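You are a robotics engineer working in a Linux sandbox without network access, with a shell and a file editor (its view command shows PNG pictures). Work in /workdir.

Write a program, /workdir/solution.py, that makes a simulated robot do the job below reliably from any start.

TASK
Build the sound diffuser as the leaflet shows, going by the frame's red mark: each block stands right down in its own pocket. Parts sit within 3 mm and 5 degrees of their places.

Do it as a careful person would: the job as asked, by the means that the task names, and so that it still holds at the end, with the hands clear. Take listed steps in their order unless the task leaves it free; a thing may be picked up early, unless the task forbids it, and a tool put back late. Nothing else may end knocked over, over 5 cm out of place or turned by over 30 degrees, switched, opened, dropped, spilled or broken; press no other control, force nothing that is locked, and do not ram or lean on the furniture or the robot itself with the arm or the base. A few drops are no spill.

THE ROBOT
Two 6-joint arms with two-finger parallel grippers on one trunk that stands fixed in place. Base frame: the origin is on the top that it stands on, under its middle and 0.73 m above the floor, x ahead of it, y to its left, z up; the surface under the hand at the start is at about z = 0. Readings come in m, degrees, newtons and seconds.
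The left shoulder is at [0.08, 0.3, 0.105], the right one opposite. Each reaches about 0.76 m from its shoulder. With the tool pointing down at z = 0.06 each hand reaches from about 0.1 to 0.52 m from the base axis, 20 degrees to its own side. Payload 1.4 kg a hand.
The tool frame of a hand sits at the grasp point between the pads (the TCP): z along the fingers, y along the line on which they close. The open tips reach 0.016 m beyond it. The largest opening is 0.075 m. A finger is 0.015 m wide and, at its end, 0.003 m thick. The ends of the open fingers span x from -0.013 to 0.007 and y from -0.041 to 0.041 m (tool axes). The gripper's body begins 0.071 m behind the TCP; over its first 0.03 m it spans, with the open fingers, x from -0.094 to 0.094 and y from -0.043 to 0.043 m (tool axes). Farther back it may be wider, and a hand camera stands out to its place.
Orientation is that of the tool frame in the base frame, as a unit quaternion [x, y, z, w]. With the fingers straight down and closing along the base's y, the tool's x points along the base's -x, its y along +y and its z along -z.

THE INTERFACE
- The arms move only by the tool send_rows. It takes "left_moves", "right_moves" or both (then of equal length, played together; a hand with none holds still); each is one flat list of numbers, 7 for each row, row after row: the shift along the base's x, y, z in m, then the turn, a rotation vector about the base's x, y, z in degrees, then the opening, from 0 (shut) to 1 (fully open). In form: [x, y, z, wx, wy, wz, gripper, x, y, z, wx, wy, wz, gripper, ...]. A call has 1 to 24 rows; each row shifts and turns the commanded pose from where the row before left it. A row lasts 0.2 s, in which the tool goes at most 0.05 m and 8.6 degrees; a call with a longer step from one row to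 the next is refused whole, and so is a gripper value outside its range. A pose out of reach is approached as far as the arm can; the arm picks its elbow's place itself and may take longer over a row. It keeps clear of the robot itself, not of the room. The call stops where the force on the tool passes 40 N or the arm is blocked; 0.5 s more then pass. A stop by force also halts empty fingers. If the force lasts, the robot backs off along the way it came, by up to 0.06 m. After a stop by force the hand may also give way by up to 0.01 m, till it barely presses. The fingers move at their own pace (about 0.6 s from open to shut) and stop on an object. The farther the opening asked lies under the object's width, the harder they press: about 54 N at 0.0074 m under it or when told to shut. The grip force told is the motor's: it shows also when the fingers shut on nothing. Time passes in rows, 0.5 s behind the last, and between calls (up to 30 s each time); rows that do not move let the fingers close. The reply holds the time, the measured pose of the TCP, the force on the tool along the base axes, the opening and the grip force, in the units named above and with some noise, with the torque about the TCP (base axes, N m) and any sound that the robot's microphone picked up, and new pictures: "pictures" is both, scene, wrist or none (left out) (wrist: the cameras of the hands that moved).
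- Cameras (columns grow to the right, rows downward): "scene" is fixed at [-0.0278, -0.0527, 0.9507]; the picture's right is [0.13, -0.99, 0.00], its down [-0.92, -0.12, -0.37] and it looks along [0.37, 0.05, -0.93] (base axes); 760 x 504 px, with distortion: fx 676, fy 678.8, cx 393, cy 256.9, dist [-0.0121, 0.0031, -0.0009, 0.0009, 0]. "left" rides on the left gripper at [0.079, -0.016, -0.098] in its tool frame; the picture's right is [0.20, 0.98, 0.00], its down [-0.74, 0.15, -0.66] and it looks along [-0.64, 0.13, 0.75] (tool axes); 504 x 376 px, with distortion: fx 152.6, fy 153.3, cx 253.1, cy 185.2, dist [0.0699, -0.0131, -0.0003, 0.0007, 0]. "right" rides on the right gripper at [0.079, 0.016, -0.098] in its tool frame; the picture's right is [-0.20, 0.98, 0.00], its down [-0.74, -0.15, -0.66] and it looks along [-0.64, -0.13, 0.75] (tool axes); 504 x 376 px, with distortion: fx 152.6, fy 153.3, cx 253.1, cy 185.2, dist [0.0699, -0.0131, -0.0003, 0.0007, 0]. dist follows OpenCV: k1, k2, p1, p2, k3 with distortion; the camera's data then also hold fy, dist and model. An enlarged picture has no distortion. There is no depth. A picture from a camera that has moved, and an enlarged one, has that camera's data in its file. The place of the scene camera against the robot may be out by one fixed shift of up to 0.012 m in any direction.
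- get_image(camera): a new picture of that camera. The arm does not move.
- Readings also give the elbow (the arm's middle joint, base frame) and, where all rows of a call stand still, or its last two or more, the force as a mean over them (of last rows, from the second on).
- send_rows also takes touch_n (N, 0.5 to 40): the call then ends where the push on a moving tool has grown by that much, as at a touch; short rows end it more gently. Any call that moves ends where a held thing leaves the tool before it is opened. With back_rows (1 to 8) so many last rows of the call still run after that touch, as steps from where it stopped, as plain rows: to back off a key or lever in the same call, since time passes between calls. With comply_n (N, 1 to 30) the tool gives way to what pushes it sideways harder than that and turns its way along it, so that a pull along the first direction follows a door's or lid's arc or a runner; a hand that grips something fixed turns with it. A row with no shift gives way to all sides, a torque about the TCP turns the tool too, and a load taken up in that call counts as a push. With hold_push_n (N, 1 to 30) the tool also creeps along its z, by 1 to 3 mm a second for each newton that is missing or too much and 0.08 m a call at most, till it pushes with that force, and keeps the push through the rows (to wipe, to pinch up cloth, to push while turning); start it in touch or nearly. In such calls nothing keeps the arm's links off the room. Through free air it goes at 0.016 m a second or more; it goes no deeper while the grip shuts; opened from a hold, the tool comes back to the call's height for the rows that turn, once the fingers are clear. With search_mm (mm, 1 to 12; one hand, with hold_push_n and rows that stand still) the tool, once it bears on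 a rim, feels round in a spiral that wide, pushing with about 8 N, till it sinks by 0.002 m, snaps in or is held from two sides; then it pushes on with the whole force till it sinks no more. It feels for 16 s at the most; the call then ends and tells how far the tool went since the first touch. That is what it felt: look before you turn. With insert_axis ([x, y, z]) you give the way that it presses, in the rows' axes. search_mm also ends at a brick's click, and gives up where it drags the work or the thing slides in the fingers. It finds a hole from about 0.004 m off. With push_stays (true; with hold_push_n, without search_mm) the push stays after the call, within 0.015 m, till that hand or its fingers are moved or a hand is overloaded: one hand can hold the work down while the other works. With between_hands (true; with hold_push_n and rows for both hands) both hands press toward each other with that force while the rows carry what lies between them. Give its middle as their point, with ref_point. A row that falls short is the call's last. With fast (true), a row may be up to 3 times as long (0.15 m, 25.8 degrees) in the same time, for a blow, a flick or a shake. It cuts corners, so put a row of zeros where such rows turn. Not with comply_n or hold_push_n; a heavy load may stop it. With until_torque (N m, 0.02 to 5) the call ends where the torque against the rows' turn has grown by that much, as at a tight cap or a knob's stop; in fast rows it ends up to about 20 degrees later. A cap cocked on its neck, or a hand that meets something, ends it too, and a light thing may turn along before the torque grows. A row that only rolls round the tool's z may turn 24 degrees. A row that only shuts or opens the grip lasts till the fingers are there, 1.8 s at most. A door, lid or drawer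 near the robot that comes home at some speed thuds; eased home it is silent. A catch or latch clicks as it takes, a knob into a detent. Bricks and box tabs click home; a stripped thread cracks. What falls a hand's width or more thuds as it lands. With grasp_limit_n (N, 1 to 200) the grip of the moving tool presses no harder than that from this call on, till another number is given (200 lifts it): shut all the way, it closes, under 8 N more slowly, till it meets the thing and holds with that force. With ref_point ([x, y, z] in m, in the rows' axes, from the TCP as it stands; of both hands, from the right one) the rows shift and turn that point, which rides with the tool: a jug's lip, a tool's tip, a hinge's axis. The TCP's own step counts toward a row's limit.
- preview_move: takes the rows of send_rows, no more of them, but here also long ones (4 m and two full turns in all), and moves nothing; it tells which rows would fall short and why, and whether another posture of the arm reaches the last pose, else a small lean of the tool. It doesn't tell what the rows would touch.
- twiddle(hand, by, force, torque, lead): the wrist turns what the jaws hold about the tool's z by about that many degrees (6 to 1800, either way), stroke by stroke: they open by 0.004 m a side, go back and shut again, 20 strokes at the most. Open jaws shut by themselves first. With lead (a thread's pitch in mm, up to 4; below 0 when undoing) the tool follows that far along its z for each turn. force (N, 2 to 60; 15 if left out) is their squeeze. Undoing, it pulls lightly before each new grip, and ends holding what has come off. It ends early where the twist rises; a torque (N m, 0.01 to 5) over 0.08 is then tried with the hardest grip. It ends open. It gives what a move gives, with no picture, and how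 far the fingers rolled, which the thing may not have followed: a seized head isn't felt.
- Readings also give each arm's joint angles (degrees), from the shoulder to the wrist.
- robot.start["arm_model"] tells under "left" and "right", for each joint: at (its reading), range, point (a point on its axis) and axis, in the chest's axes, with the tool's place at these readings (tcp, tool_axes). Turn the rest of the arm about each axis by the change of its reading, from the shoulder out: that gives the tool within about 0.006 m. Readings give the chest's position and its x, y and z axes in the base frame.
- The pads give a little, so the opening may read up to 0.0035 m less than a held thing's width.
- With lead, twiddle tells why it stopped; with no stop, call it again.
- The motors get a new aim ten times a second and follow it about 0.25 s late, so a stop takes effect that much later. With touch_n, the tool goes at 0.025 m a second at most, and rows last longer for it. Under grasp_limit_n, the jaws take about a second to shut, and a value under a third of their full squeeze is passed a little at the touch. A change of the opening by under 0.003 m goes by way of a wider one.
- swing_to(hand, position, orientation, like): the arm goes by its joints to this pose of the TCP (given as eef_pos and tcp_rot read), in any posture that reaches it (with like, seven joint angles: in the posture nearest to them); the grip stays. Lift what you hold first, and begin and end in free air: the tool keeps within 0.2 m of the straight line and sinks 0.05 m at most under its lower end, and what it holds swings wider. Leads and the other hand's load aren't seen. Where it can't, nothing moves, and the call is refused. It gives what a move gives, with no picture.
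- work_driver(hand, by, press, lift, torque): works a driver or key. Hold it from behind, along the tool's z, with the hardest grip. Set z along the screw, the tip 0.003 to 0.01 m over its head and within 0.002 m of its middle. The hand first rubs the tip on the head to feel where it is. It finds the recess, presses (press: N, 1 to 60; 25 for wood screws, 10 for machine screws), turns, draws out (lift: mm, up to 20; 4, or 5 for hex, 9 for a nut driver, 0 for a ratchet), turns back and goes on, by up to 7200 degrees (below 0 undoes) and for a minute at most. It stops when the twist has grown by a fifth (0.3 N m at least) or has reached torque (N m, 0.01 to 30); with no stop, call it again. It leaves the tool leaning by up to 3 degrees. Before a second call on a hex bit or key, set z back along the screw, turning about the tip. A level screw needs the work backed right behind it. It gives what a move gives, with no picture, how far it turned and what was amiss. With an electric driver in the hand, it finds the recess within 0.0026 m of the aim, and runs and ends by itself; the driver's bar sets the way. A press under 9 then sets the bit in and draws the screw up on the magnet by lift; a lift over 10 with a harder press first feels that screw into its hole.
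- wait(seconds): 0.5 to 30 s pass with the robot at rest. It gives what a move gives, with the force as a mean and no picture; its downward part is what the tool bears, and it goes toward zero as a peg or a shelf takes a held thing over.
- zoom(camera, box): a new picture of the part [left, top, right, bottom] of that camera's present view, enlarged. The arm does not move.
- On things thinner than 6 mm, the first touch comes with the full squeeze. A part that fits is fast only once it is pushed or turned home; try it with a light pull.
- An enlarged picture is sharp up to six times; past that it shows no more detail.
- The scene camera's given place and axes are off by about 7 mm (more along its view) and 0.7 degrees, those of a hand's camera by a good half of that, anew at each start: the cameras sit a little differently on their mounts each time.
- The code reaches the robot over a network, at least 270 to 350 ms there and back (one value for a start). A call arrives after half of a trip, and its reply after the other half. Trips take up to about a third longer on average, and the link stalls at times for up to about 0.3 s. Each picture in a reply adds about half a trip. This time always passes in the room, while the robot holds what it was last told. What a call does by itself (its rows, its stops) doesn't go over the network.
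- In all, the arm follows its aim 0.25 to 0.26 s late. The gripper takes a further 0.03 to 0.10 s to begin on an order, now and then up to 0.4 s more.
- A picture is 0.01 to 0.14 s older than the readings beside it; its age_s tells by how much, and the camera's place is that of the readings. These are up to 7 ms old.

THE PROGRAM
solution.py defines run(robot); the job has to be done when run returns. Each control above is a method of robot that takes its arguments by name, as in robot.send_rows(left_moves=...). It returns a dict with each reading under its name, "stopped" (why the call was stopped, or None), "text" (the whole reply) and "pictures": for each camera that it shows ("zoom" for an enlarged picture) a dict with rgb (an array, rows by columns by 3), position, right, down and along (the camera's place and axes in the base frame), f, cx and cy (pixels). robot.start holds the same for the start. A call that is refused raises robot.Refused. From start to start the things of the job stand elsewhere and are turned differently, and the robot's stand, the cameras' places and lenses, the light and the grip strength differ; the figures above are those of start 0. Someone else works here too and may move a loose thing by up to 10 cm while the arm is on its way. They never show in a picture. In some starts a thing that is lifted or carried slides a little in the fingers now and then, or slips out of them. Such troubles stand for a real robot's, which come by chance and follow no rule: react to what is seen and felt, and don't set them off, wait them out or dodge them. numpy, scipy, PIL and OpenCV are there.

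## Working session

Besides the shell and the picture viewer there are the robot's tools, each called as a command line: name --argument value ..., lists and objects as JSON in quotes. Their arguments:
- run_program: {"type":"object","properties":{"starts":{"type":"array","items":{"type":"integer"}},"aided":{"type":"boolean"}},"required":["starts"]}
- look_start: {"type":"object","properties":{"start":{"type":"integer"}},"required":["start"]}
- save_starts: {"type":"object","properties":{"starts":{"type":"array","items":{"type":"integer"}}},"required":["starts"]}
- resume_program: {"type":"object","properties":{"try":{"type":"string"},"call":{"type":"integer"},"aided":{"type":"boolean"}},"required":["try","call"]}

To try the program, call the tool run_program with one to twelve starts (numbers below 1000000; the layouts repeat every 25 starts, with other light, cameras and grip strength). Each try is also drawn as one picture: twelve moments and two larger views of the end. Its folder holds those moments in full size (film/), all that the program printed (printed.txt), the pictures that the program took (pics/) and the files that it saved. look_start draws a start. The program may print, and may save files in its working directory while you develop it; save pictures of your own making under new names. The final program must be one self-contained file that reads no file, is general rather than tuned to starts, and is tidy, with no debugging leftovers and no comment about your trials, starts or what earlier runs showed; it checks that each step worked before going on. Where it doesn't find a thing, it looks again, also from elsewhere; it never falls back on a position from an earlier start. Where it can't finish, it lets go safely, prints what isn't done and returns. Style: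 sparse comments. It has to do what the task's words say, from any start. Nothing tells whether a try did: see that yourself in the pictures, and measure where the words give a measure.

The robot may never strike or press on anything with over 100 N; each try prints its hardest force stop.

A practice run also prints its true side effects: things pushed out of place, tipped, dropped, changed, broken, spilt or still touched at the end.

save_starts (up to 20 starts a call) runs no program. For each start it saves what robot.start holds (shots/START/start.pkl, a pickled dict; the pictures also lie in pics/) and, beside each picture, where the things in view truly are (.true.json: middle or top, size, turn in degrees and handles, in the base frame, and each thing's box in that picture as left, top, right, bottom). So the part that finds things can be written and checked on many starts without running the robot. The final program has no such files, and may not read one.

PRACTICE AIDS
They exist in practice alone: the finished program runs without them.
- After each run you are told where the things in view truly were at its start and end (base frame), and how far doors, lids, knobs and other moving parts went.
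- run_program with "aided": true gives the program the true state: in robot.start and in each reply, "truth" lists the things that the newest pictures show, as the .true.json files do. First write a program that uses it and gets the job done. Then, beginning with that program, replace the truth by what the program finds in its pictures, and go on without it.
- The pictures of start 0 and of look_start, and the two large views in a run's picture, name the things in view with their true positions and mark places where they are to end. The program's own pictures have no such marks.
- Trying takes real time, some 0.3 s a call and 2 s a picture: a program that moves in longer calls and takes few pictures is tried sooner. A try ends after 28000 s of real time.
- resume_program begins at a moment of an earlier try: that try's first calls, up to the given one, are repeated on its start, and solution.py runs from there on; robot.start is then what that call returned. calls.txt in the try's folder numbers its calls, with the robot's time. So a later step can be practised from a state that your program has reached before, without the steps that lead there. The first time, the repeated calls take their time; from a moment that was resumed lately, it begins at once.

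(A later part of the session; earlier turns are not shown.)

```bash
cd /workdir && wc -l src/*.py && cat src/job.py
```

```text
   90 src/debug.py
  143 src/find.py
  446 src/job.py
  148 src/kin.py
  152 src/model.py
  112 src/move.py
   37 src/p4.py
   23 src/p5.py
   23 src/p6.py
  269 src/plan.py
  271 src/see.py
  222 src/world.py
 1936 total


# ---------------------------------------------------------------- keeping track of things

UNSEEN_LEAFLETS = (pose(turns(Y, LEAFLET_LEAN), [0.39, 0, 0]), np.array([[0, -1, 0], [0.3, 1, 0.31]]))
UNSEEN_THINGS = (HERE, np.array([[0.12, -1, -1], [1, 1, 0.17]]))
UNSEEN_BLOCKS = (HERE, np.array([[-1, -1, -1], [1, 1, 0.11]]))
OVER_FRAME = np.array([[-OUTER, -OUTER, 0], [OUTER, OUTER, 0.16]])
# How far a thing may have shifted unnoticed: on the table, in the fingers, in its pocket.
NUDGED, SLID, UNSEATED = spread([0, 0, 4], [5, 5, 0]), spread([1, 5, 1], [3, 0.5, 3]), spread(3, [2, 2, 5])


def around(point, radius, height=0.1):
    return point * [1, 1, 0] + np.r_[radius * AXES[:2], -radius * AXES[:2], height * AXES[2:]]


class Lookout:
    """Moves the hands about and finds the frame, the leaflets and the blocks."""

    def __init__(self, robot):
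        self.world = World(robot.start)
        self.arms = Arms(robot, self.world)
        self.eyes, self.spots, self.bare = [], None, None

    def planner(self, hand, *zones):
        w, block = self.world, self.world.load(hand)
        planner = Planner(w, hand, max(self.arms.grip[hand], self.arms.gap(hand)), block and (block.kind, w.local(block)))
        planner.boxes += zones
        return planner

    def travel(self, planner, q, above=0.0):
        """Goes to the angles q, or to that far above them."""
        hand = planner.hand
        legs = None if q is None else planner.route(self.arms.q(hand), q, above)
        if legs is None:
            raise Trouble("no clear way")
        path = sum(legs, [])
        if planner.own_room(np.array(path)).min() < 0.02 and not self.arms.allowed(hand, path):
            raise Trouble("too near the robot")
        legs[2] = legs[2][:len(legs[2]) - round(above / RUNG)]
        self.arms.follow(hand, legs, 0.03 if self.world.load(hand) else 0.04)

    def rise(self, hand, height):
        self.arms.follow(hand, [self.planner(hand).column(self.arms.q(hand), height)[0]], 0.015)

    def aloft(self, hand):
        """A planner that also keeps clear of blocks whose places are not known."""
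        w = self.world
        return self.planner(hand, UNSEEN_BLOCKS, *[(w.pose(w.frame), OVER_FRAME)] * w.frame.known)

    def park(self, hand):
        if not self.world.parked(hand):
            self.travel(self.aloft(hand), PARK[hand])

    def use(self, hand):
        self.park(HANDS[hand == "left"])

    def view(self, hand, target, radius=0.17):
        """A picture of a patch of the table, from a place not used lately."""
        self.use(hand)
        planner = self.aloft(hand)
        for q, _ in zip(planner.viewpoints(target * [1, 1, 0], radius, self.eyes[-8:]), range(6)):
            try:
                self.travel(planner, q)
            except Trouble:
                continue
            pic = self.arms.look(hand, around(target, radius + 0.03))
            self.eyes.append(pic.T[:3, 3])
            return pic
        raise Trouble("no place to look from")

    def viewer(self, point):
        w = self.world
        hands = list(filter(w.load, HANDS)) or list(filter(w.calibrated, HANDS)) or HANDS
        return min(hands, key=lambda h: np.linalg.norm(w.foot(h) - point) + 0.08 * w.parked(h))

    def sight_frame(self, pic):
        w = self.world
        seen = w.sight(pic, w.frame, [NUDGED], SEEN if w.calibrated(pic.camera) else 0.65)
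        w.sightings[pic.camera] += bool(seen)
        return seen

    def find_frame(self, *hints):
        """Returns the picture in which it is found."""
        w = self.world
        hints = [*hints, *(T[:3, 3] for T in frame_guesses(self.arms.scene())[:2])]
        for hint in hints + [np.array([0.3, y, 0]) for y in (0, -0.3, 0.3, -0.15, 0.15, 0)]:
            pic = self.view(self.viewer(hint), hint)
            for T in frame_guesses(pic, 0.08):
                before = w.x.copy(), w.P.copy(), w.frame.T
                w.set(w.frame, T, spread([0.1, 0.1, 8], [30, 30, 0.3]))
                if w.sight(pic, w.frame, least=0.68):
                    w.sightings[pic.camera] += 1
                    return pic
                w.x, w.P, w.frame.T = before
        raise Trouble("the frame is not found")

    def survey(self):
        w, arms = self.world, self.arms
        w.zones = [UNSEEN_LEAFLETS, UNSEEN_THINGS]
        first = [arms.wrap(arms.robot.start["pictures"][h], h) for h in HANDS]
        for hand, pic in zip(HANDS, first):
            w.sight(pic, w.fingers[hand], least=0.5)
            planner = self.planner(hand)
            up = planner.climb(arms.q(hand), 0.08)
            arms.follow(hand, [up, planner.line(up[-1], PARK[hand])])
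        pictures = [self.find_frame()]
        middle = w.pose(w.frame)[:3, 3]
        hands = [h for h in HANDS if abs(w.foot(h)[1] - middle[1]) < 0.55]
        patches = [np.array([x, middle[1] + y, 0]) for x, y in
                   ((0.18, 0.22), (0.42, 0.22), (0.45, 0), (0.42, -0.22), (0.18, -0.22), (0.12, 0))]
        for hand in sorted(hands, key=w.parked):
            for _ in range(5):
                if not w.calibrated(hand):
                    pictures.append(self.view(hand, middle))
                    self.sight_frame(pictures[-1])
            for patch in patches:
                if hand == min(hands, key=lambda h: np.linalg.norm(w.foot(h) - patch)):
                    pictures.append(self.view(hand, patch))
                    self.sight_frame(pictures[-1])
        self.realign(pictures + first)
        sheets = find_leaflets(pictures + [pic for pic in first if w.calibrated(pic.camera)], middle)
        w.leaflets = [T for score, T in sheets if score > 0.2]
        w.zones = [(HERE, np.array([[0.12, middle[1] + 0.43, -1], [1, 2, 0.19]])),
                   (HERE, np.array([[0.12, -2, -1], [1, middle[1] - 0.45, 0.19]]))]
        self.spots = grid([0.03, middle[1] - 0.38, 0], [0.6, middle[1] + 0.39, 1e-3], 0.02)
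        self.search(pictures)
        self.realign(pictures)
        solids, self.bare = w.solids(), 0
        for pic in pictures:
            like, in_view = pic.colour_at(self.spots, TABLE)
            self.bare += (like - 0.25) * (in_view & pic.unhidden(self.spots, solids))

    def realign(self, pictures):
        for hand in HANDS:
            self.world.new_posture(hand)
        for pic in pictures:
            pic.T = self.world.camera(pic)

    def find_blocks(self, pictures, near=None):
        """Fits the missing blocks: standing ones first, then, near a point, fallen ones."""
        w, found = self.world, []
        self.realign(pictures)
        F, flat = w.pose(w.frame), spread([0.1, 0.1, 3], [5, 5, 0.3])
        for kind in (TEAL, ORANGE, BROWN, CREAM):
            missing = [b for b in w.blocks if b.kind == kind and not b.known]
            if not missing:
                continue
            solids = w.solids()
            fits = [(*fit, flat) for fit in table_fits(pictures, kind, False, F[1, 3], solids)]
            if near is not None:
                fits += [(*fit, flat / 3) for fit in pocket_fits(pictures, kind, F, solids)]
                if sum(score > 0.75 and w.rests(kind, T) for score, T, _ in fits) < len(missing):
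                    fits += [(*fit, flat) for fit in table_fits(pictures, kind, True, F[1, 3], solids)]
                    fits += [(score - 0.06, T, spread(3, 4)) for score, T in loose_fits(pictures, kind, near, solids)]
            for score, T, sigma in sorted(fits, key=lambda fit: -fit[0]):
                if missing and score > 0.52 and w.rests(kind, T):
                    found.append(missing.pop())
                    w.set(found[-1], T, sigma)
        for pic in pictures if found else []:
            w.new_posture(pic.camera)
            for block in found:
                w.sight(pic, block, [NUDGED], 0.6)
        for block in found:
            w.count_in(block)
        self.realign(pictures)

    def search(self, pictures, near=None, views=8):
        """Looks at what has been seen least, or near a point, till all blocks are found."""
        w, spots = self.world, self.spots + [0, 0, 0.02]
        close = np.linalg.norm(spots[:, None] - spots, axis=2) < 0.09
        for k in range(views + 1):
            if len(pictures) > 1:
                self.find_blocks(pictures, near)
            if k == views or all(b.known for b in w.blocks):
                return
            solids = w.solids()
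            chance = np.all([box_distance(spots, T, boxes[0]) > 0 for boxes, T in solids], 0) + 0.05
            for pic in pictures:
                chance = chance * (1 - 0.6 * pic.colour_at(spots, TABLE)[1] * pic.unhidden(spots, solids))
            if near is not None:
                chance = (chance + 0.02) * (0.03 + np.exp(-(np.linalg.norm(spots - near * [1, 1, 0], axis=1) / 0.1) ** 2))
            spot = spots[(close @ chance).argmax()]
            pictures.append(self.view(self.viewer(spot), spot, 0.13))
            self.check(pictures[-1])

    def check(self, pic, *first):
        """Sights what the picture should show, and forgets the loose blocks that are not there."""
        w = self.world
        seen = {block: w.sight(pic, block, [UNSEATED, 3 * UNSEATED] if block.pocket else [NUDGED]) for block in first}
        seen[w.frame] = self.sight_frame(pic)
        for block in w.blocks:
            if block.known and block not in seen and block.parent not in HANDS:
                seen[block] = w.sight(pic, block, [] if block.pocket else [NUDGED])
        for block in w.blocks:
            if seen.get(block) is False and (block in first or not block.pocket):
                w.forget(block)
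            elif block in first and block.pocket and not w.stands_in(block, block.pocket):
                w.set(block, w.pose(block), spread(3, 4))
        return seen


# ---------------------------------------------------------------- the job

SQUEEZE, PATIENCE = 0.03, 12
# Heights of a block's foot over the pocket's floor: just above the rim, and deep enough to let go.
HOVER, INSIDE = 0.019, 0.0075


class Job(Lookout):

    def pockets(self, kind):
        return [(pocket_pose(*pocket), 0, pocket) for pocket in self.world.vacant(kind)]

    def clearings(self, block, lying=False, avoid=None):
        """Goals on bare table with room round them, where an arm works at ease."""
        w, spots = self.world, self.spots
        F = w.pose(w.frame)
        room = np.min([box_distance(spots + [0, 0, 0.02], w.pose(t), FINE[t.kind].bounds)
                       for t in w.things() if t is not block], 0)
        room = np.min([room, KDTree(spots[self.bare < -0.1]).query(spots)[0] + 0.01,
                       *(box_distance(spots + [0, 0, 0.02], T, LEAFLET) - 0.04 for T in w.leaflets)], 0)
        reach = np.min([np.abs(np.linalg.norm(spots - w.foot(h), axis=1) - 0.3) for h in HANDS if w.calibrated(h)], 0)
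        merit = 1 + 20 * np.minimum(room, 0.08) - 3 * reach - 2 * np.linalg.norm(spots - F[:3, 3], axis=1)
        merit *= room > (LENGTHS[block.kind] / 2 + 0.025 if lying else 0.042)
        if avoid is not None:
            merit *= np.linalg.norm(spots - avoid * [1, 1, 0], axis=1) > 0.14
        goals = []
        for k, T in enumerate(peaks(pose(None, spots), merit, 0, 8, 0.05)):
            if lying:
                foot = min((w.foot(h) for h in HANDS if w.calibrated(h)), key=lambda p: np.linalg.norm(p - T[:3, 3]))
                heading = math.atan2(T[1, 3] - foot[1], T[0, 3] - foot[0])
                turned = [pose(turns(Z, heading + a) @ LYING, [0, 0, SIDE / 2]) for a in (0, math.pi)]
            else:
                turned = [pose(turns(Z, a * RAD), [0, 0, LENGTHS[block.kind] / 2]) for a in (0, 30, 60)]
            goals += [(inv(F) @ T @ S, 0.3 * k, None) for S in turned]
        return goals

    def choose(self):
        """The next move: what has fallen on the frame first, then the leaflet's order."""
        w = self.world
        loose = [b for b in w.blocks if b.known and not b.pocket and b.failures < PATIENCE]
        strays = [b for b in loose if np.abs(apply(inv(w.pose(w.frame)), w.pose(b)[:3, 3])[:2]).max() < OUTER + 0.01]
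        for blocks in [[b] for b in strays] + [[b for b in loose if b.kind == kind] for kind in range(4)]:
            if blocks:
                kind = blocks[0].kind
                move = self.due(kind) and best_move(w, blocks, self.pockets(kind), holds(kind)) or self.detour(blocks)
                if move:
                    return move
        return None

    def due(self, kind):
        return all(b.pocket for b in self.world.blocks if b.kind < kind)

    def detour(self, blocks):
        """A move onto the table that makes way for a move into a pocket."""
        w = self.world
        for block in sorted(blocks, key=lambda b: b.failures):
            kind, T = block.kind, w.pose(block)
            grips = holds(kind) + steep_holds(kind)
            move = best_move(w, [block], self.clearings(block), grips)
            if not move and abs(T[2, 2]) < 0.9:
                move = best_move(w, [block], self.clearings(block, True), side_holds(kind))
            near = [b for b in w.blocks if b.known and not b.pocket and 0 < apart(w.pose(b), T)[0] < 0.15]
            near.sort(key=lambda b: apart(w.pose(b), T)[0])
            for others in [[b] for b in near] + [near] * (len(near) > 1):
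                if not move and best_move(w, [block], self.clearings(block), grips + side_holds(kind), others):
                    for other in others:
                        move = move or best_move(w, [other], self.clearings(other, avoid=T[:3, 3]), holds(other.kind))
            if move:
                block.failures += 1
                return move
        return None

    def above(self, hand, T, rise):
        """The pose of the tool that far up the climb from T."""
        q = self.world.angles(hand, T, 0)
        if q is None:
            raise Trouble("out of reach")
        return self.world.tool_at(hand, self.planner(hand).climb(q, rise)[-1])

    def pick(self, hand, stop):
        w, arms, block = self.world, self.arms, stop.anchor
        planned = stop.pose(w)

        def look(radius):
            known = len(w.things())
            self.check(arms.look(hand, around(planned[:3, 3], radius, 2 * planned[2, 3])), block)
            if len(w.things()) < known or apart(stop.pose(w), planned)[0] > 0.012:
                raise Trouble("a block is not where it was")

        self.use(hand)
        arms.grip[hand] = OPEN_GAP
        self.travel(self.planner(hand), stop.q, 0.06)
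        look(0.13)
        arms.steer(hand, self.above(hand, stop.tool(w), 0.03))
        look(0.06)
        for rise in (0.01, 0):
            if arms.steer(hand, self.above(hand, stop.tool(w), rise), touch_n=12):
                raise Trouble("the fingers have met something")
        arms.set_gap(hand, SQUEEZE)
        if not 0.036 < arms.gap(hand) < 0.045:
            w.forget(block)
            raise Trouble("the grip has failed")
        held, ideal = inv(w.tool(hand)) @ stop.pose(w), inv(stop.hold)
        tip = rotvec(held[:3, :3] @ ideal[:3, :3].T) * [0, 1, 0]
        w.set(block, pose(rot(tip) @ ideal[:3, :3], held[:3, 3] * [1, 0, 1]), spread([1, 2, 1], [2, 0.7, 2]), hand)

    def sight_load(self, hand, stop):
        """One picture of the held block and its goal."""
        w, block = self.world, self.world.load(hand)
        pic = self.arms.look(hand, np.r_[w.corners(block), around(stop.pose(w)[:3, 3], 0.08, 0)])
        if w.sight(pic, block, [SLID, 3 * SLID]) is False:
            raise Trouble("the block is not seen in the hand")
        stop.hold = inv(w.local(block))
        if not self.check(pic)[w.frame] and stop.pocket:
            self.find_frame(w.pose(w.frame)[:3, 3])
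            raise Trouble("the frame was not where it had been")

    def foot(self, hand, stop):
        """Where the held block's lower end is from its goal."""
        w, block = self.world, self.world.load(hand)
        goal = apply(stop.pose(w), CORNERS * FINE[block.kind].bounds[1])
        return (w.corners(block) - goal)[np.argsort(goal[:, 2])[:4]].mean(0)

    def lower(self, hand, stop, height):
        """Brings the held block down to that height over its goal, in steps that also correct its place."""
        rises = np.arange(height + 0.01, self.foot(hand, stop)[Z] + 0.003, 0.025)[::-1]
        for rise in [*rises, height]:
            if self.arms.steer(hand, self.above(hand, stop.tool(self.world, height), rise - height), touch_n=12):
                break

    def insert(self, hand, stop):
        w, arms, aim = self.world, self.arms, np.array([0, 0, HOVER])
        self.lower(hand, stop, HOVER + 0.003)
        self.sight_load(hand, stop)
        for _ in range(8):
            for _ in range(4):
                arms.steer(hand, shifted(stop.tool(w), aim), touch_n=12)
                before = self.foot(hand, stop)
                if np.abs((before - aim) / [0.0007, 0.0007, 0.003]).max() < 1:
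                    break
            w.loosen(w.frame, spread([0, 0, 0.2], [0.7, 0.7, 0]))
            arms.steer(hand, shifted(stop.tool(w, -0.001), aim * [1, 1, 0]), touch_n=8)
            if INSIDE < self.foot(hand, stop)[Z] < 0.0115:
                arms.steer(hand, stop.tool(w, -0.001), touch_n=12)
            self.sight_load(hand, stop)
            after = self.foot(hand, stop)
            if after[Z] < INSIDE:
                return
            if after[Z] > HOVER + 0.006:
                break
            # It stands on the rim: the next try allows for the way the arm drifts on its way down.
            aim[:2] = np.clip((aim + before - after)[:2] / 2, -0.002, 0.002)
            arms.steer(hand, shifted(w.tool(hand), [0, 0, HOVER + 0.003 - after[Z]]))
        raise Trouble("the block does not go in")

    def set_down(self, hand, stop):
        self.lower(hand, stop, 0.008)
        for _ in range(3):
            touched = self.arms.steer(hand, stop.tool(self.world, -0.004), touch_n=7)
            if not touched or self.foot(hand, stop)[Z] < 0.004:
                return
        raise Trouble("the block does not reach the table")

    def place(self, hand, stop):
        w, arms, block = self.world, self.arms, self.world.load(hand)
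        stop.hold = planned = inv(w.local(block))
        planner, q = self.planner(hand), w.angles(hand, stop.gate(w), 0)
        if q is None:
            raise Trouble("the goal is out of reach")
        self.travel(planner, q, RUNG * max(2, np.argmax(planner.column(q)[1] > 0.01)))
        self.sight_load(hand, stop)
        shift, turn = apart(stop.hold, planned)
        if shift > 0.005 or turn > 4 * RAD:
            raise Trouble("the block has slid in the fingers")
        (self.insert if stop.pocket else self.set_down)(hand, stop)
        arms.set_gap(hand, RELEASE_GAP)
        if stop.pocket:
            w.set(block, stop.seat, IN_POCKET, w.frame, stop.pocket)
        else:
            w.set(block, stop.pose(w), spread([0.1, 0.1, 3], [3, 3, 0.3]))
        self.rise(hand, 0.05)
        self.check(arms.look(hand, around(stop.pose(w)[:3, 3], 0.1)), block)
        if not block.known or block.pocket != stop.pocket:
            raise Trouble("the block is not where it was put")

    def new_goal(self, hand):
        """Where the block in the hand can go as it is now held."""
        w, block = self.world, self.world.load(hand)
        grips = [(inv(w.local(block)), 0)]
        due = self.due(block.kind) and block.failures % 4 != 3
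        for goals in [self.pockets(block.kind)] * due + [self.clearings(block), self.clearings(block, True)]:
            for stop in places(w, hand, goals, grips):
                if way_in(w, hand, block, stop):
                    return stop
        return None

    def step(self):
        """Does one move. False when there is none left."""
        w, arms = self.world, self.arms
        hand = next(filter(w.load, HANDS), None)
        lost = [b for b in w.blocks if not b.known and b.failures < PATIENCE]
        if hand:
            block, start, end = w.load(hand), None, self.new_goal(hand)
            if end is None:
                return False
        elif lost:
            self.search([], lost[0].T[:3, 3] if lost[0].T is not HERE else None)
            lost[0].failures += 3 * (not lost[0].known)
            return True
        else:
            move = self.choose()
            if move is None:
                return False
            hand, start, end = move
            block = start.anchor
        try:
            if start:
                self.pick(hand, start)
            self.place(hand, end)
        except Trouble as trouble:
            print(f"{NAMES[block.kind]} block: {trouble}")
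            block.failures += 1
            w.mishaps[hand].append((end if w.load(hand) or not start else start).q)
            if w.load(hand) and arms.gap(hand) < 0.036:
                w.forget(block)
            if not w.load(hand):
                arms.set_gap(hand, OPEN_GAP)
                self.rise(hand, 0.06)
        return True

    def work(self):
        self.survey()
        for _ in range(70):
            try:
                if not self.step():
                    break
            except Trouble as trouble:
                print(trouble)
        for hand in HANDS:
            self.park(hand)


def run(robot):
    Job(robot).work()
```

```bash
cd /workdir && cat src/plan.py src/move.py
```

```text
# ---------------------------------------------------------------- planning

TRAVEL, RUNG = 0.02, 0.01
MAST = np.array([[-0.08, -0.025, 0], [0.015, 0.025, 0.7]])
MAST_FOOT = np.array([[-0.1, -0.05, 0], [0.04, 0.05, 0.09]])
ARM_FOOT = np.array([[-0.036, -0.036, 0], [0.036, 0.036, 0.07]])
# The room that the controller keeps round the shoulder and the upper arm, which turn with the arm.
SHOULDER = np.array([[-0.042, -0.074, 0], [0.026, 0.074, 0.114]])
UPPER_ARM = np.array([[-0.021, -0.043, 0], [0.021, 0.043, 0.27]])


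class Planner:
    """Collision checks and paths for one arm, with the things as they are now known."""

    def __init__(self, world, hand, gap, load=None, without=()):
        self.world, self.hand, self.kin = world, hand, world.kin[hand]
        self.points, self.pivot = hand_points(hand, gap), np.zeros((1, 3))
        self.camera_end = len(self.points)
        if load is not None:
            self.pivot = apply(load[1], CORNERS * FINE[load[0]].bounds[1])
            pts = apply(load[1], block_points(load[0]))
            self.points = np.r_[self.points, np.c_[pts, np.zeros(len(pts))]]
        self.boxes = world.zones + [(np.eye(4), MAST), (np.eye(4), MAST_FOOT)] + [(T, LEAFLET) for T in world.leaflets]
        self.boxes += [(pose(None, world.foot(h)), ARM_FOOT) for h in HANDS]
        self.boxes += [(world.pose(t), FINE[t.kind].bounds) for t in world.things()
                       if t not in without and t.parent not in HANDS]
        other = HANDS[hand == "left"]
        q = world.kin[other].inverse(world.reading[other]) if world.parked(other) else PARK[other]
        skin = hand_points(other, OPENING)
        skin = apply(world.tool_at(other, q), np.r_[skin[::9], skin[-5:]][:, :3])
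        self.other = np.r_[arm_balls(world.kin[other], q[None])[0], np.c_[skin, np.full(len(skin), 0.04)]]

    def own_room(self, qs):
        tools, swing = self.kin.forward(qs), turns(Z, qs[:, 0])
        pts = self.points[:, :3] @ tools[:, :3, :3].transpose(0, 2, 1) + tools[:, None, :3, 3]
        low = box_distance((pts - self.world.foot(self.hand)) @ swing, np.eye(4), SHOULDER)
        high = box_distance((pts - self.kin.links(qs)[:, :1]) @ (swing @ turns(Y, qs[:, 1])), np.eye(4), UPPER_ARM)
        return (np.minimum(low, high) - self.points[:, 3]).min(1)

    def clearance(self, qs):
        """The least distance from anything, for each set of angles."""
        qs, points = np.array(qs), self.points
        tools = self.world.tool_at(self.hand, qs)
        pts = points[:, :3] @ tools[:, :3, :3].transpose(0, 2, 1) + tools[:, None, :3, 3]
        balls = arm_balls(self.kin, qs)
        few = np.r_[0:len(points):5, self.camera_end - 5:self.camera_end]
        least = np.minimum(3 * self.own_room(qs), (pts[..., 2] - points[:, 3]).min(1))
        pts = np.concatenate([pts, balls[:, 3:, :3]], 1)
        radius = np.r_[points[:, 3], balls[0, 3:, 3]]
        few = np.r_[few, len(points):len(radius)]
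        for T, box in self.boxes:
            near = np.flatnonzero((box_distance(pts[:, few], T, box) - radius[few]).min(1) < 0.07)
            if len(near):
                least[near] = np.minimum(least[near], (box_distance(pts[near], T, box) - radius).min(1))
        other = np.linalg.norm(pts[:, few, None] - self.other[:, :3], axis=3) - self.other[:, 3]
        return np.minimum(least, (other.min(2) - radius[few]).min(1) - 0.01)

    def climb(self, q, rise):
        """Straight up, the fingers swinging outward where the wrist needs it."""
        path, T = [q], self.world.tool_at(self.hand, q)
        for _ in range(round(rise / RUNG)):
            T = shifted(T, [0, 0, RUNG])
            axis = np.array([math.sin(path[-1][0]), -math.cos(path[-1][0]), 0])
            ends = apply(T, self.pivot)
            about = ends[np.argsort(ends[:, 2])[:4]].mean(0)
            for swing in np.arange(0, 6, 0.5) * RAD:
                S = nudged(T, np.r_[swing * axis, 0, 0, 0], about)
                q = self.world.angles(self.hand, S, min(2 * RAD, self.kin.room(path[0])))
                if q is not None:
                    break
            if q is None:
                break
            path.append(q)
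            T = S
        return path

    def line(self, a, b):
        n = int(np.abs((b - a) * [0.5, 0.5, 0.45, 0.3, 0.25, 0.15]).sum() / 0.015) + 1
        return [a + (b - a) * k / n for k in range(n + 1)]

    def column(self, q, rise=0.2):
        """The part of the climb from q that is no tighter than q itself, and the clearance along it."""
        path = self.climb(q, rise)
        room = self.clearance(path)
        tight = np.flatnonzero(room < min(room[0] - 0.001, 0.002))
        n = tight[0] if len(tight) else len(path)
        return path[:n], room[:n]

    def route(self, a, b, above=0.0, tries=100):
        """Three legs from a to b: up, across and down, as low as is clear. None if there is no way."""
        height = [self.world.tool_at(self.hand, q)[2, 3] for q in (a, b)]
        columns = [self.column(q, max(height) + 0.16 - z) for q, z in zip((a, b), height)]
        exits = []
        for (path, room), low in zip(columns, (0, round(above / RUNG))):
            if len(room) <= low:
                return None
            clear = low + np.flatnonzero(room[low:] >= min(TRAVEL, room[low:].max()))
            exits.append(np.union1d(clear[::3], clear[-1:]))
        pairs = sorted(((i, j) for i in exits[0] for j in exits[1]),
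                       key=lambda p: p[0] + p[1] + 0.5 * abs((height[0] - height[1]) / RUNG + p[0] - p[1]))
        (up, up_room), (down, down_room) = columns

        def clear(path, i, j):
            need = min(TRAVEL - 0.004, up_room[i] - 0.001, max(down_room[j], 0.008) - 0.001)
            return self.clearance(path[1::4] or path).min() >= need and self.clearance(path).min() >= need

        for i, j in pairs:
            across = self.line(up[i], down[j])
            if clear(across, i, j):
                return [up[:i + 1], across, down[j::-1]]
        for _ in range(tries):
            i, j = pairs[RANDOM.integers(len(pairs))]
            via = (up[i] + down[j]) / 2 + RANDOM.normal(size=6) * [0.2, 0.3, 0.3, 0.3, 0.25, 0.5]
            via[1] -= 0.25
            if self.kin.room(via) > 2 * RAD and self.clearance([via])[0] >= TRAVEL:
                across = self.line(up[i], via) + self.line(via, down[j])[1:]
                if clear(across, i, j):
                    return [up[:i + 1], across, down[j::-1]]
        return None

    def viewpoints(self, target, radius, earlier):
        """Angles from which the hand's camera has a good view of a patch of the table, the best first."""
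        qs = RANDOM.uniform(np.array([-125, -45, 45, 30, -50, -112]) * RAD,
                            np.array([125, 45, 145, 84, 50, 112]) * RAD, (20000, 6))
        tools = self.world.tool_at(self.hand, qs)
        cameras = tools @ self.world.mounted(self.hand)
        ray = target - cameras[:, :3, 3]
        c = (ray[:, None] + radius * np.r_[AXES[:2], -AXES[:2], 0.3 * AXES[2:]]) @ cameras[:, :3, :3]
        shown = (np.abs(c[..., 0]) < 1.5 * c[..., 2]) & (c[..., 1] > -1.1 * c[..., 2]) & (c[..., 1] < 0.15 * c[..., 2])
        distance = np.linalg.norm(ray, axis=1)
        fresh = np.min([np.linalg.norm(cameras[:, :3, 3] - p, axis=1) for p in earlier] + [0 * distance + 0.15], 0)
        merit = 3 * shown.mean(1) - ray[:, 2] / distance - distance + 3 * fresh - 2 * (tools[:, 2, 3] < 0.14)
        for batch in np.argsort(-merit)[:3000].reshape(-1, 50):
            yield from qs[batch[self.clearance(qs[batch]) >= TRAVEL]]


def arm_balls(kin, qs):
    """Spheres along the upper arm (the first five), the forearm and the wrist."""
    shoulder, elbow, end, wrist = kin.links(qs).transpose(1, 0, 2)[:, :, None]
    ahead = np.cross(turns(Z, qs[:, :1])[..., 1], end - wrist) / kin.neck
    t = np.linspace(0, 1, 5)[:, None]
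    centres = np.concatenate([shoulder + t * (elbow - shoulder), elbow + t[1:] * (end - elbow),
                              wrist, wrist + 0.06 * ahead], 1)
    return np.dstack([centres, np.tile([0.04] * 4 + [0.05] + [0.04] * 6, (len(qs), 1))])


# ---------------------------------------------------------------- choosing a move

OPEN_GAP, RELEASE_GAP, GATE = 0.055, 0.049, 0.004
PAD = np.array([-0.005, 0, 0.006])
QUARTERS = pose(turns(Z, np.arange(4) * math.pi / 2))
SYMMETRIES = np.r_[QUARTERS, pose(turns(X, math.pi)) @ QUARTERS]


def holds(kind, leans=(10, 0, 20, 30, 38, -10, -20, -30)):
    """Poses of the tool at the top end of a block, in the block's axes, each with its cost."""
    found = []
    for lean in leans:
        R = tool_axes(0, lean * RAD)
        for depth, cost in ((0.019, 0), (0.013, 1)) if kind else ((0.012, 0), (0.009, 1.5)):
            height = LENGTHS[kind] / 2 - depth - (R @ [0, 0, FINGER[0, 0]])[2]
            found.append((pose(R, [-(R @ PAD)[0], 0, height]), cost + (abs(lean - 10) / 25) ** 2))
    return found


def steep_holds(kind):
    """Holds from a slant, which can stand a lying block up."""
    found = []
    for lean in (46, 52, 58, 64, 70, -40, -46, -52):
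        R = tool_axes(0, lean * RAD)
        for side in (0, 0.006, 0.012):
            at = np.array([-math.copysign(side, lean), 0, LENGTHS[kind] / 2 - 0.011])
            found.append((pose(R, at - R @ PAD), 100 * side))
    return found


def side_holds(kind):
    """Holds across a lying block."""
    return [(pose(R, [-0.007, 0, along * LENGTHS[kind]] - R @ PAD), 3 * abs(along) + abs(lean - 100) / 20)
            for lean in (100, 90, 115, 130, 75) for R in [tool_axes(0, lean * RAD)] for along in (0, 0.25, -0.25)]


class Stop:
    """One end of a move. The block is at seat in the anchor's axes, the tool at hold in the block's."""

    def __init__(self, anchor, seat, hold, cost, pocket=None):
        self.anchor, self.seat, self.hold, self.cost, self.pocket = anchor, seat, hold, cost, pocket
        self.q = self.open = None

    def pose(self, world):
        return world.pose(self.anchor) @ self.seat

    def tool(self, world, rise=0.0):
        return shifted(self.pose(world) @ self.hold, [0, 0, rise])

    def gate(self, world):
        """Where the tool is when the block's foot is just over the rim of its pocket, or the table."""
        return self.tool(world, GATE + (RIM - FLOOR if self.pocket else 0))


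def reachable(planner, stops, least, rise):
    """The stops at which the hand has room and from which it can rise straight, the easiest first."""
    world, kept = planner.world, []
    for stop in stops:
        tool = stop.tool(world)
        stop.q = world.angles(planner.hand, tool, 4 * RAD) if tool[2, 2] < -0.3 else None
        if stop.q is not None and world.angles(planner.hand, shifted(tool, [0, 0, rise])) is not None:
            kept.append(stop)
    rooms = planner.clearance([stop.q for stop in kept]) if kept else []
    for stop, room in zip(kept, rooms):
        stop.cost += max(0, 1 - room / (least + 0.008)) * 3 + max(0, 1 - planner.kin.room(stop.q) / (12 * RAD))
        stop.cost += 3 * sum(np.abs(stop.q - q).max() < 4 * RAD for q in world.mishaps[planner.hand])
    return sorted((stop for stop, room in zip(kept, rooms) if room >= least), key=lambda stop: stop.cost)


def picks(world, hand, block, grips, without=()):
    stops = [Stop(block, turn, hold, cost) for turn in SYMMETRIES for hold, cost in grips]
    stops = reachable(Planner(world, hand, OPEN_GAP, None, [block, *without]), stops, 0.003, 0.02)
    if stops:
        eyes = np.array([(stop.tool(world, 0.04) @ world.mounted(hand))[:3, 3] for stop in stops])
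        hidden = [np.any([hidden_by(boxes, T, corner, eyes) for boxes, T in world.solids([block, world.frame])], 0)
                  for corner in sorted(world.corners(block), key=lambda p: p[Z])[4:]]
        for stop, share in zip(stops, np.mean(hidden, 0)):
            stop.cost += 3 * share
    return stops


def places(world, hand, goals, grips, without=()):
    """A goal is a pose in the frame's axes, a cost, and a pocket or else None for the table."""
    stops = [Stop(world.frame, seat, hold, cost, pocket)
             for goal, cost, pocket in goals for seat in goal @ QUARTERS for hold, _ in grips]
    return reachable(Planner(world, hand, RELEASE_GAP, None, without), stops, 0.001, 0.03)


def way_in(world, hand, block, stop, without=()):
    """Whether there is a clear column over the stop, for the open hand and for the block in it."""
    if stop.open is None:
        picking, without = stop.anchor is block, [block, *without]
        q = stop.q if picking else world.angles(hand, stop.gate(world))
        room = Planner(world, hand, SIDE, (block.kind, inv(stop.hold)), without).column(q)[1]
        empty = Planner(world, hand, OPEN_GAP if picking else RELEASE_GAP, None, without).column(stop.q)[1]
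        stop.open = room.max() > 0.012 and len(empty) > 3 and empty[3:].max() > 0.012 and (picking or room[0] > -0.002)
    return stop.open


def best_move(world, blocks, goals, grips, without=()):
    """The easiest hand, pick and place that bring one of the blocks to one of the goals, or None."""
    pairs = []
    for hand in filter(world.calibrated, HANDS):
        starts = [start for block in blocks for start in picks(world, hand, block, grips, without)]
        usable = [grip for grip in grips if any(start.hold is grip[0] for start in starts)]
        ends = places(world, hand, goals, usable, [*without, *(blocks if len(blocks) == 1 else [])])
        ways = {pocket: pocket is not None and sum(end.pocket == pocket for end in ends) for _, _, pocket in goals}
        pairs += [(start.cost + end.cost + start.anchor.failures + 0.01 * ways[end.pocket] + 0.3 * world.parked(hand)
                   + 0.2 * abs(start.q[5] - end.q[5]), hand, start, end)
                  for start in starts for end in ends if end.hold is start.hold]
    routes = 0
    for _, hand, start, end in sorted(pairs, key=lambda pair: pair[0]):
        block = start.anchor
        if way_in(world, hand, block, start, without) and way_in(world, hand, block, end, without):
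            carry = Planner(world, hand, SIDE, (block.kind, inv(start.hold)), [block, *without])
            if carry.route(start.q, world.angles(hand, end.gate(world)), tries=20):
                return hand, start, end
            routes += 1
            if routes > 12:
                break
    return None


# ---------------------------------------------------------------- the robot

class Arms:
    """Sends moves, takes pictures and keeps the readings."""

    def __init__(self, robot, world):
        self.robot, self.world = robot, world
        self.grip = {h: OPENING for h in HANDS}
        self.reply = robot.start

    def note(self, reply):
        self.reply = reply
        for h in HANDS:
            self.world.reading[h] = read_pose(reply, h)

    def gap(self, hand):
        return self.reply[hand + "_finger_gap"]

    def q(self, hand):
        return self.world.kin[hand].inverse(self.world.reading[hand])

    def rows(self, hand, poses):
        rows = []
        for last, T in zip(poses, poses[1:]):
            rows += [*(T[:3, 3] - last[:3, 3]), *(rotvec(T[:3, :3] @ last[:3, :3].T) / RAD), self.grip[hand] / OPENING]
        return {hand + "_moves": [float(v) for v in rows]}

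    def send(self, hand, poses, **options):
        """Makes the steps between the motor poses, a row each. Returns why it stopped early, or None."""
        for k in range(0, len(poses) - 1, 24):
            self.note(self.robot.send_rows(**self.rows(hand, poses[k:k + 25]), **options))
            why = self.reply["stopped"] or next((s for s in SHORTFALLS if s in self.reply["text"]), None)
            if why:
                return why
        return None

    def allowed(self, hand, qs):
        """Whether the controller would go through these angles."""
        some = np.unique(np.linspace(0, len(qs) - 1, 25).round().astype(int))
        rows = self.rows(hand, list(self.world.kin[hand].forward(np.array(qs)[some])))
        return "fall short" not in self.robot.preview_move(**rows)["text"]

    def follow(self, hand, legs, step=0.04):
        """Goes along the legs of a route, with a short rest at the end of each."""
        poses = [self.world.reading[hand]]
        for leg in legs:
            if len(leg) > 1:
                poses += thin([poses[-1], *self.world.kin[hand].forward(np.array(leg[1:]))], step)[1:]
                poses.append(poses[-1])
        why = self.send(hand, poses)
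        if why:
            raise Trouble(why)

    def steer(self, hand, T, step=0.015, **options):
        """One straight move toward the true tool pose T."""
        return self.send(hand, thin([self.world.reading[hand], self.world.motor_pose(hand, T)], step), **options)

    def rest(self, hand, **options):
        return self.send(hand, [self.world.reading[hand]] * 3, **options)

    def set_gap(self, hand, gap):
        self.grip[hand] = gap
        self.rest(hand)

    def scene(self):
        return Picture(self.robot.get_image(camera="scene")["pictures"]["scene"], "scene", self.world.tint["scene"])

    def look(self, hand, pts):
        """An enlarged picture of the points from the hand's camera."""
        w, lens = self.world, self.robot.start["pictures"][hand]
        c = apply(inv(w.tool(hand) @ w.mounted(hand)), pts)
        size = np.array(lens["rgb"].shape[1::-1])
        px = np.clip(c[:, :2] / np.maximum(c[:, 2:], 0.02) * lens["f"] + [lens["cx"], lens["cy"]], 0, size)
        half = size * np.clip((np.ptp(px, axis=0) / size).max(), 0.2, 0.8) / 2
        middle = np.clip((px.min(0) + px.max(0)) / 2, half, size - half)
        box = [int(v) for v in np.r_[middle - half, middle + half]]
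        pic = self.robot.zoom(camera=hand, box=box)["pictures"]["zoom"]
        w.reading[hand] = camera_pose(pic) @ inv(w.eye[hand])
        w.new_posture(hand)
        return self.wrap(pic, hand)

    def wrap(self, pic, hand):
        w = self.world
        picture = Picture(pic, hand, w.tint[hand], w.reading[hand], inv(w.mounted(hand)), self.gap(hand))
        picture.T = w.camera(picture)
        return picture


SHORTFALLS = ("out of reach", "robot's body")


def thin(poses, step):
    """As few rows as keep close to the poses and within a row's limits."""
    dense = poses[:1]
    for T in poses[1:]:
        shift, turn = apart(dense[-1], T)
        n = int(max(shift / step, turn / (7.5 * RAD))) + 1
        dense += [blend(dense[-1], T, (k + 1) / n) for k in range(n)]
    rows, i = dense[:1], 0
    while i < len(dense) - 1:
        j = i + 1
        while j < len(dense) - 1:
            shift, turn = apart(dense[i], dense[j + 1])
            bow = apart(blend(dense[i], dense[j + 1], 0.5), blend(dense[(i + j + 1) // 2], dense[(i + j + 2) // 2], 0.5))
            if shift > step or turn > 7.5 * RAD or bow[0] > 0.003 or bow[1] > 1 * RAD:
                break
            j += 1
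        rows.append(dense[j])
        i = j
    return rows
```

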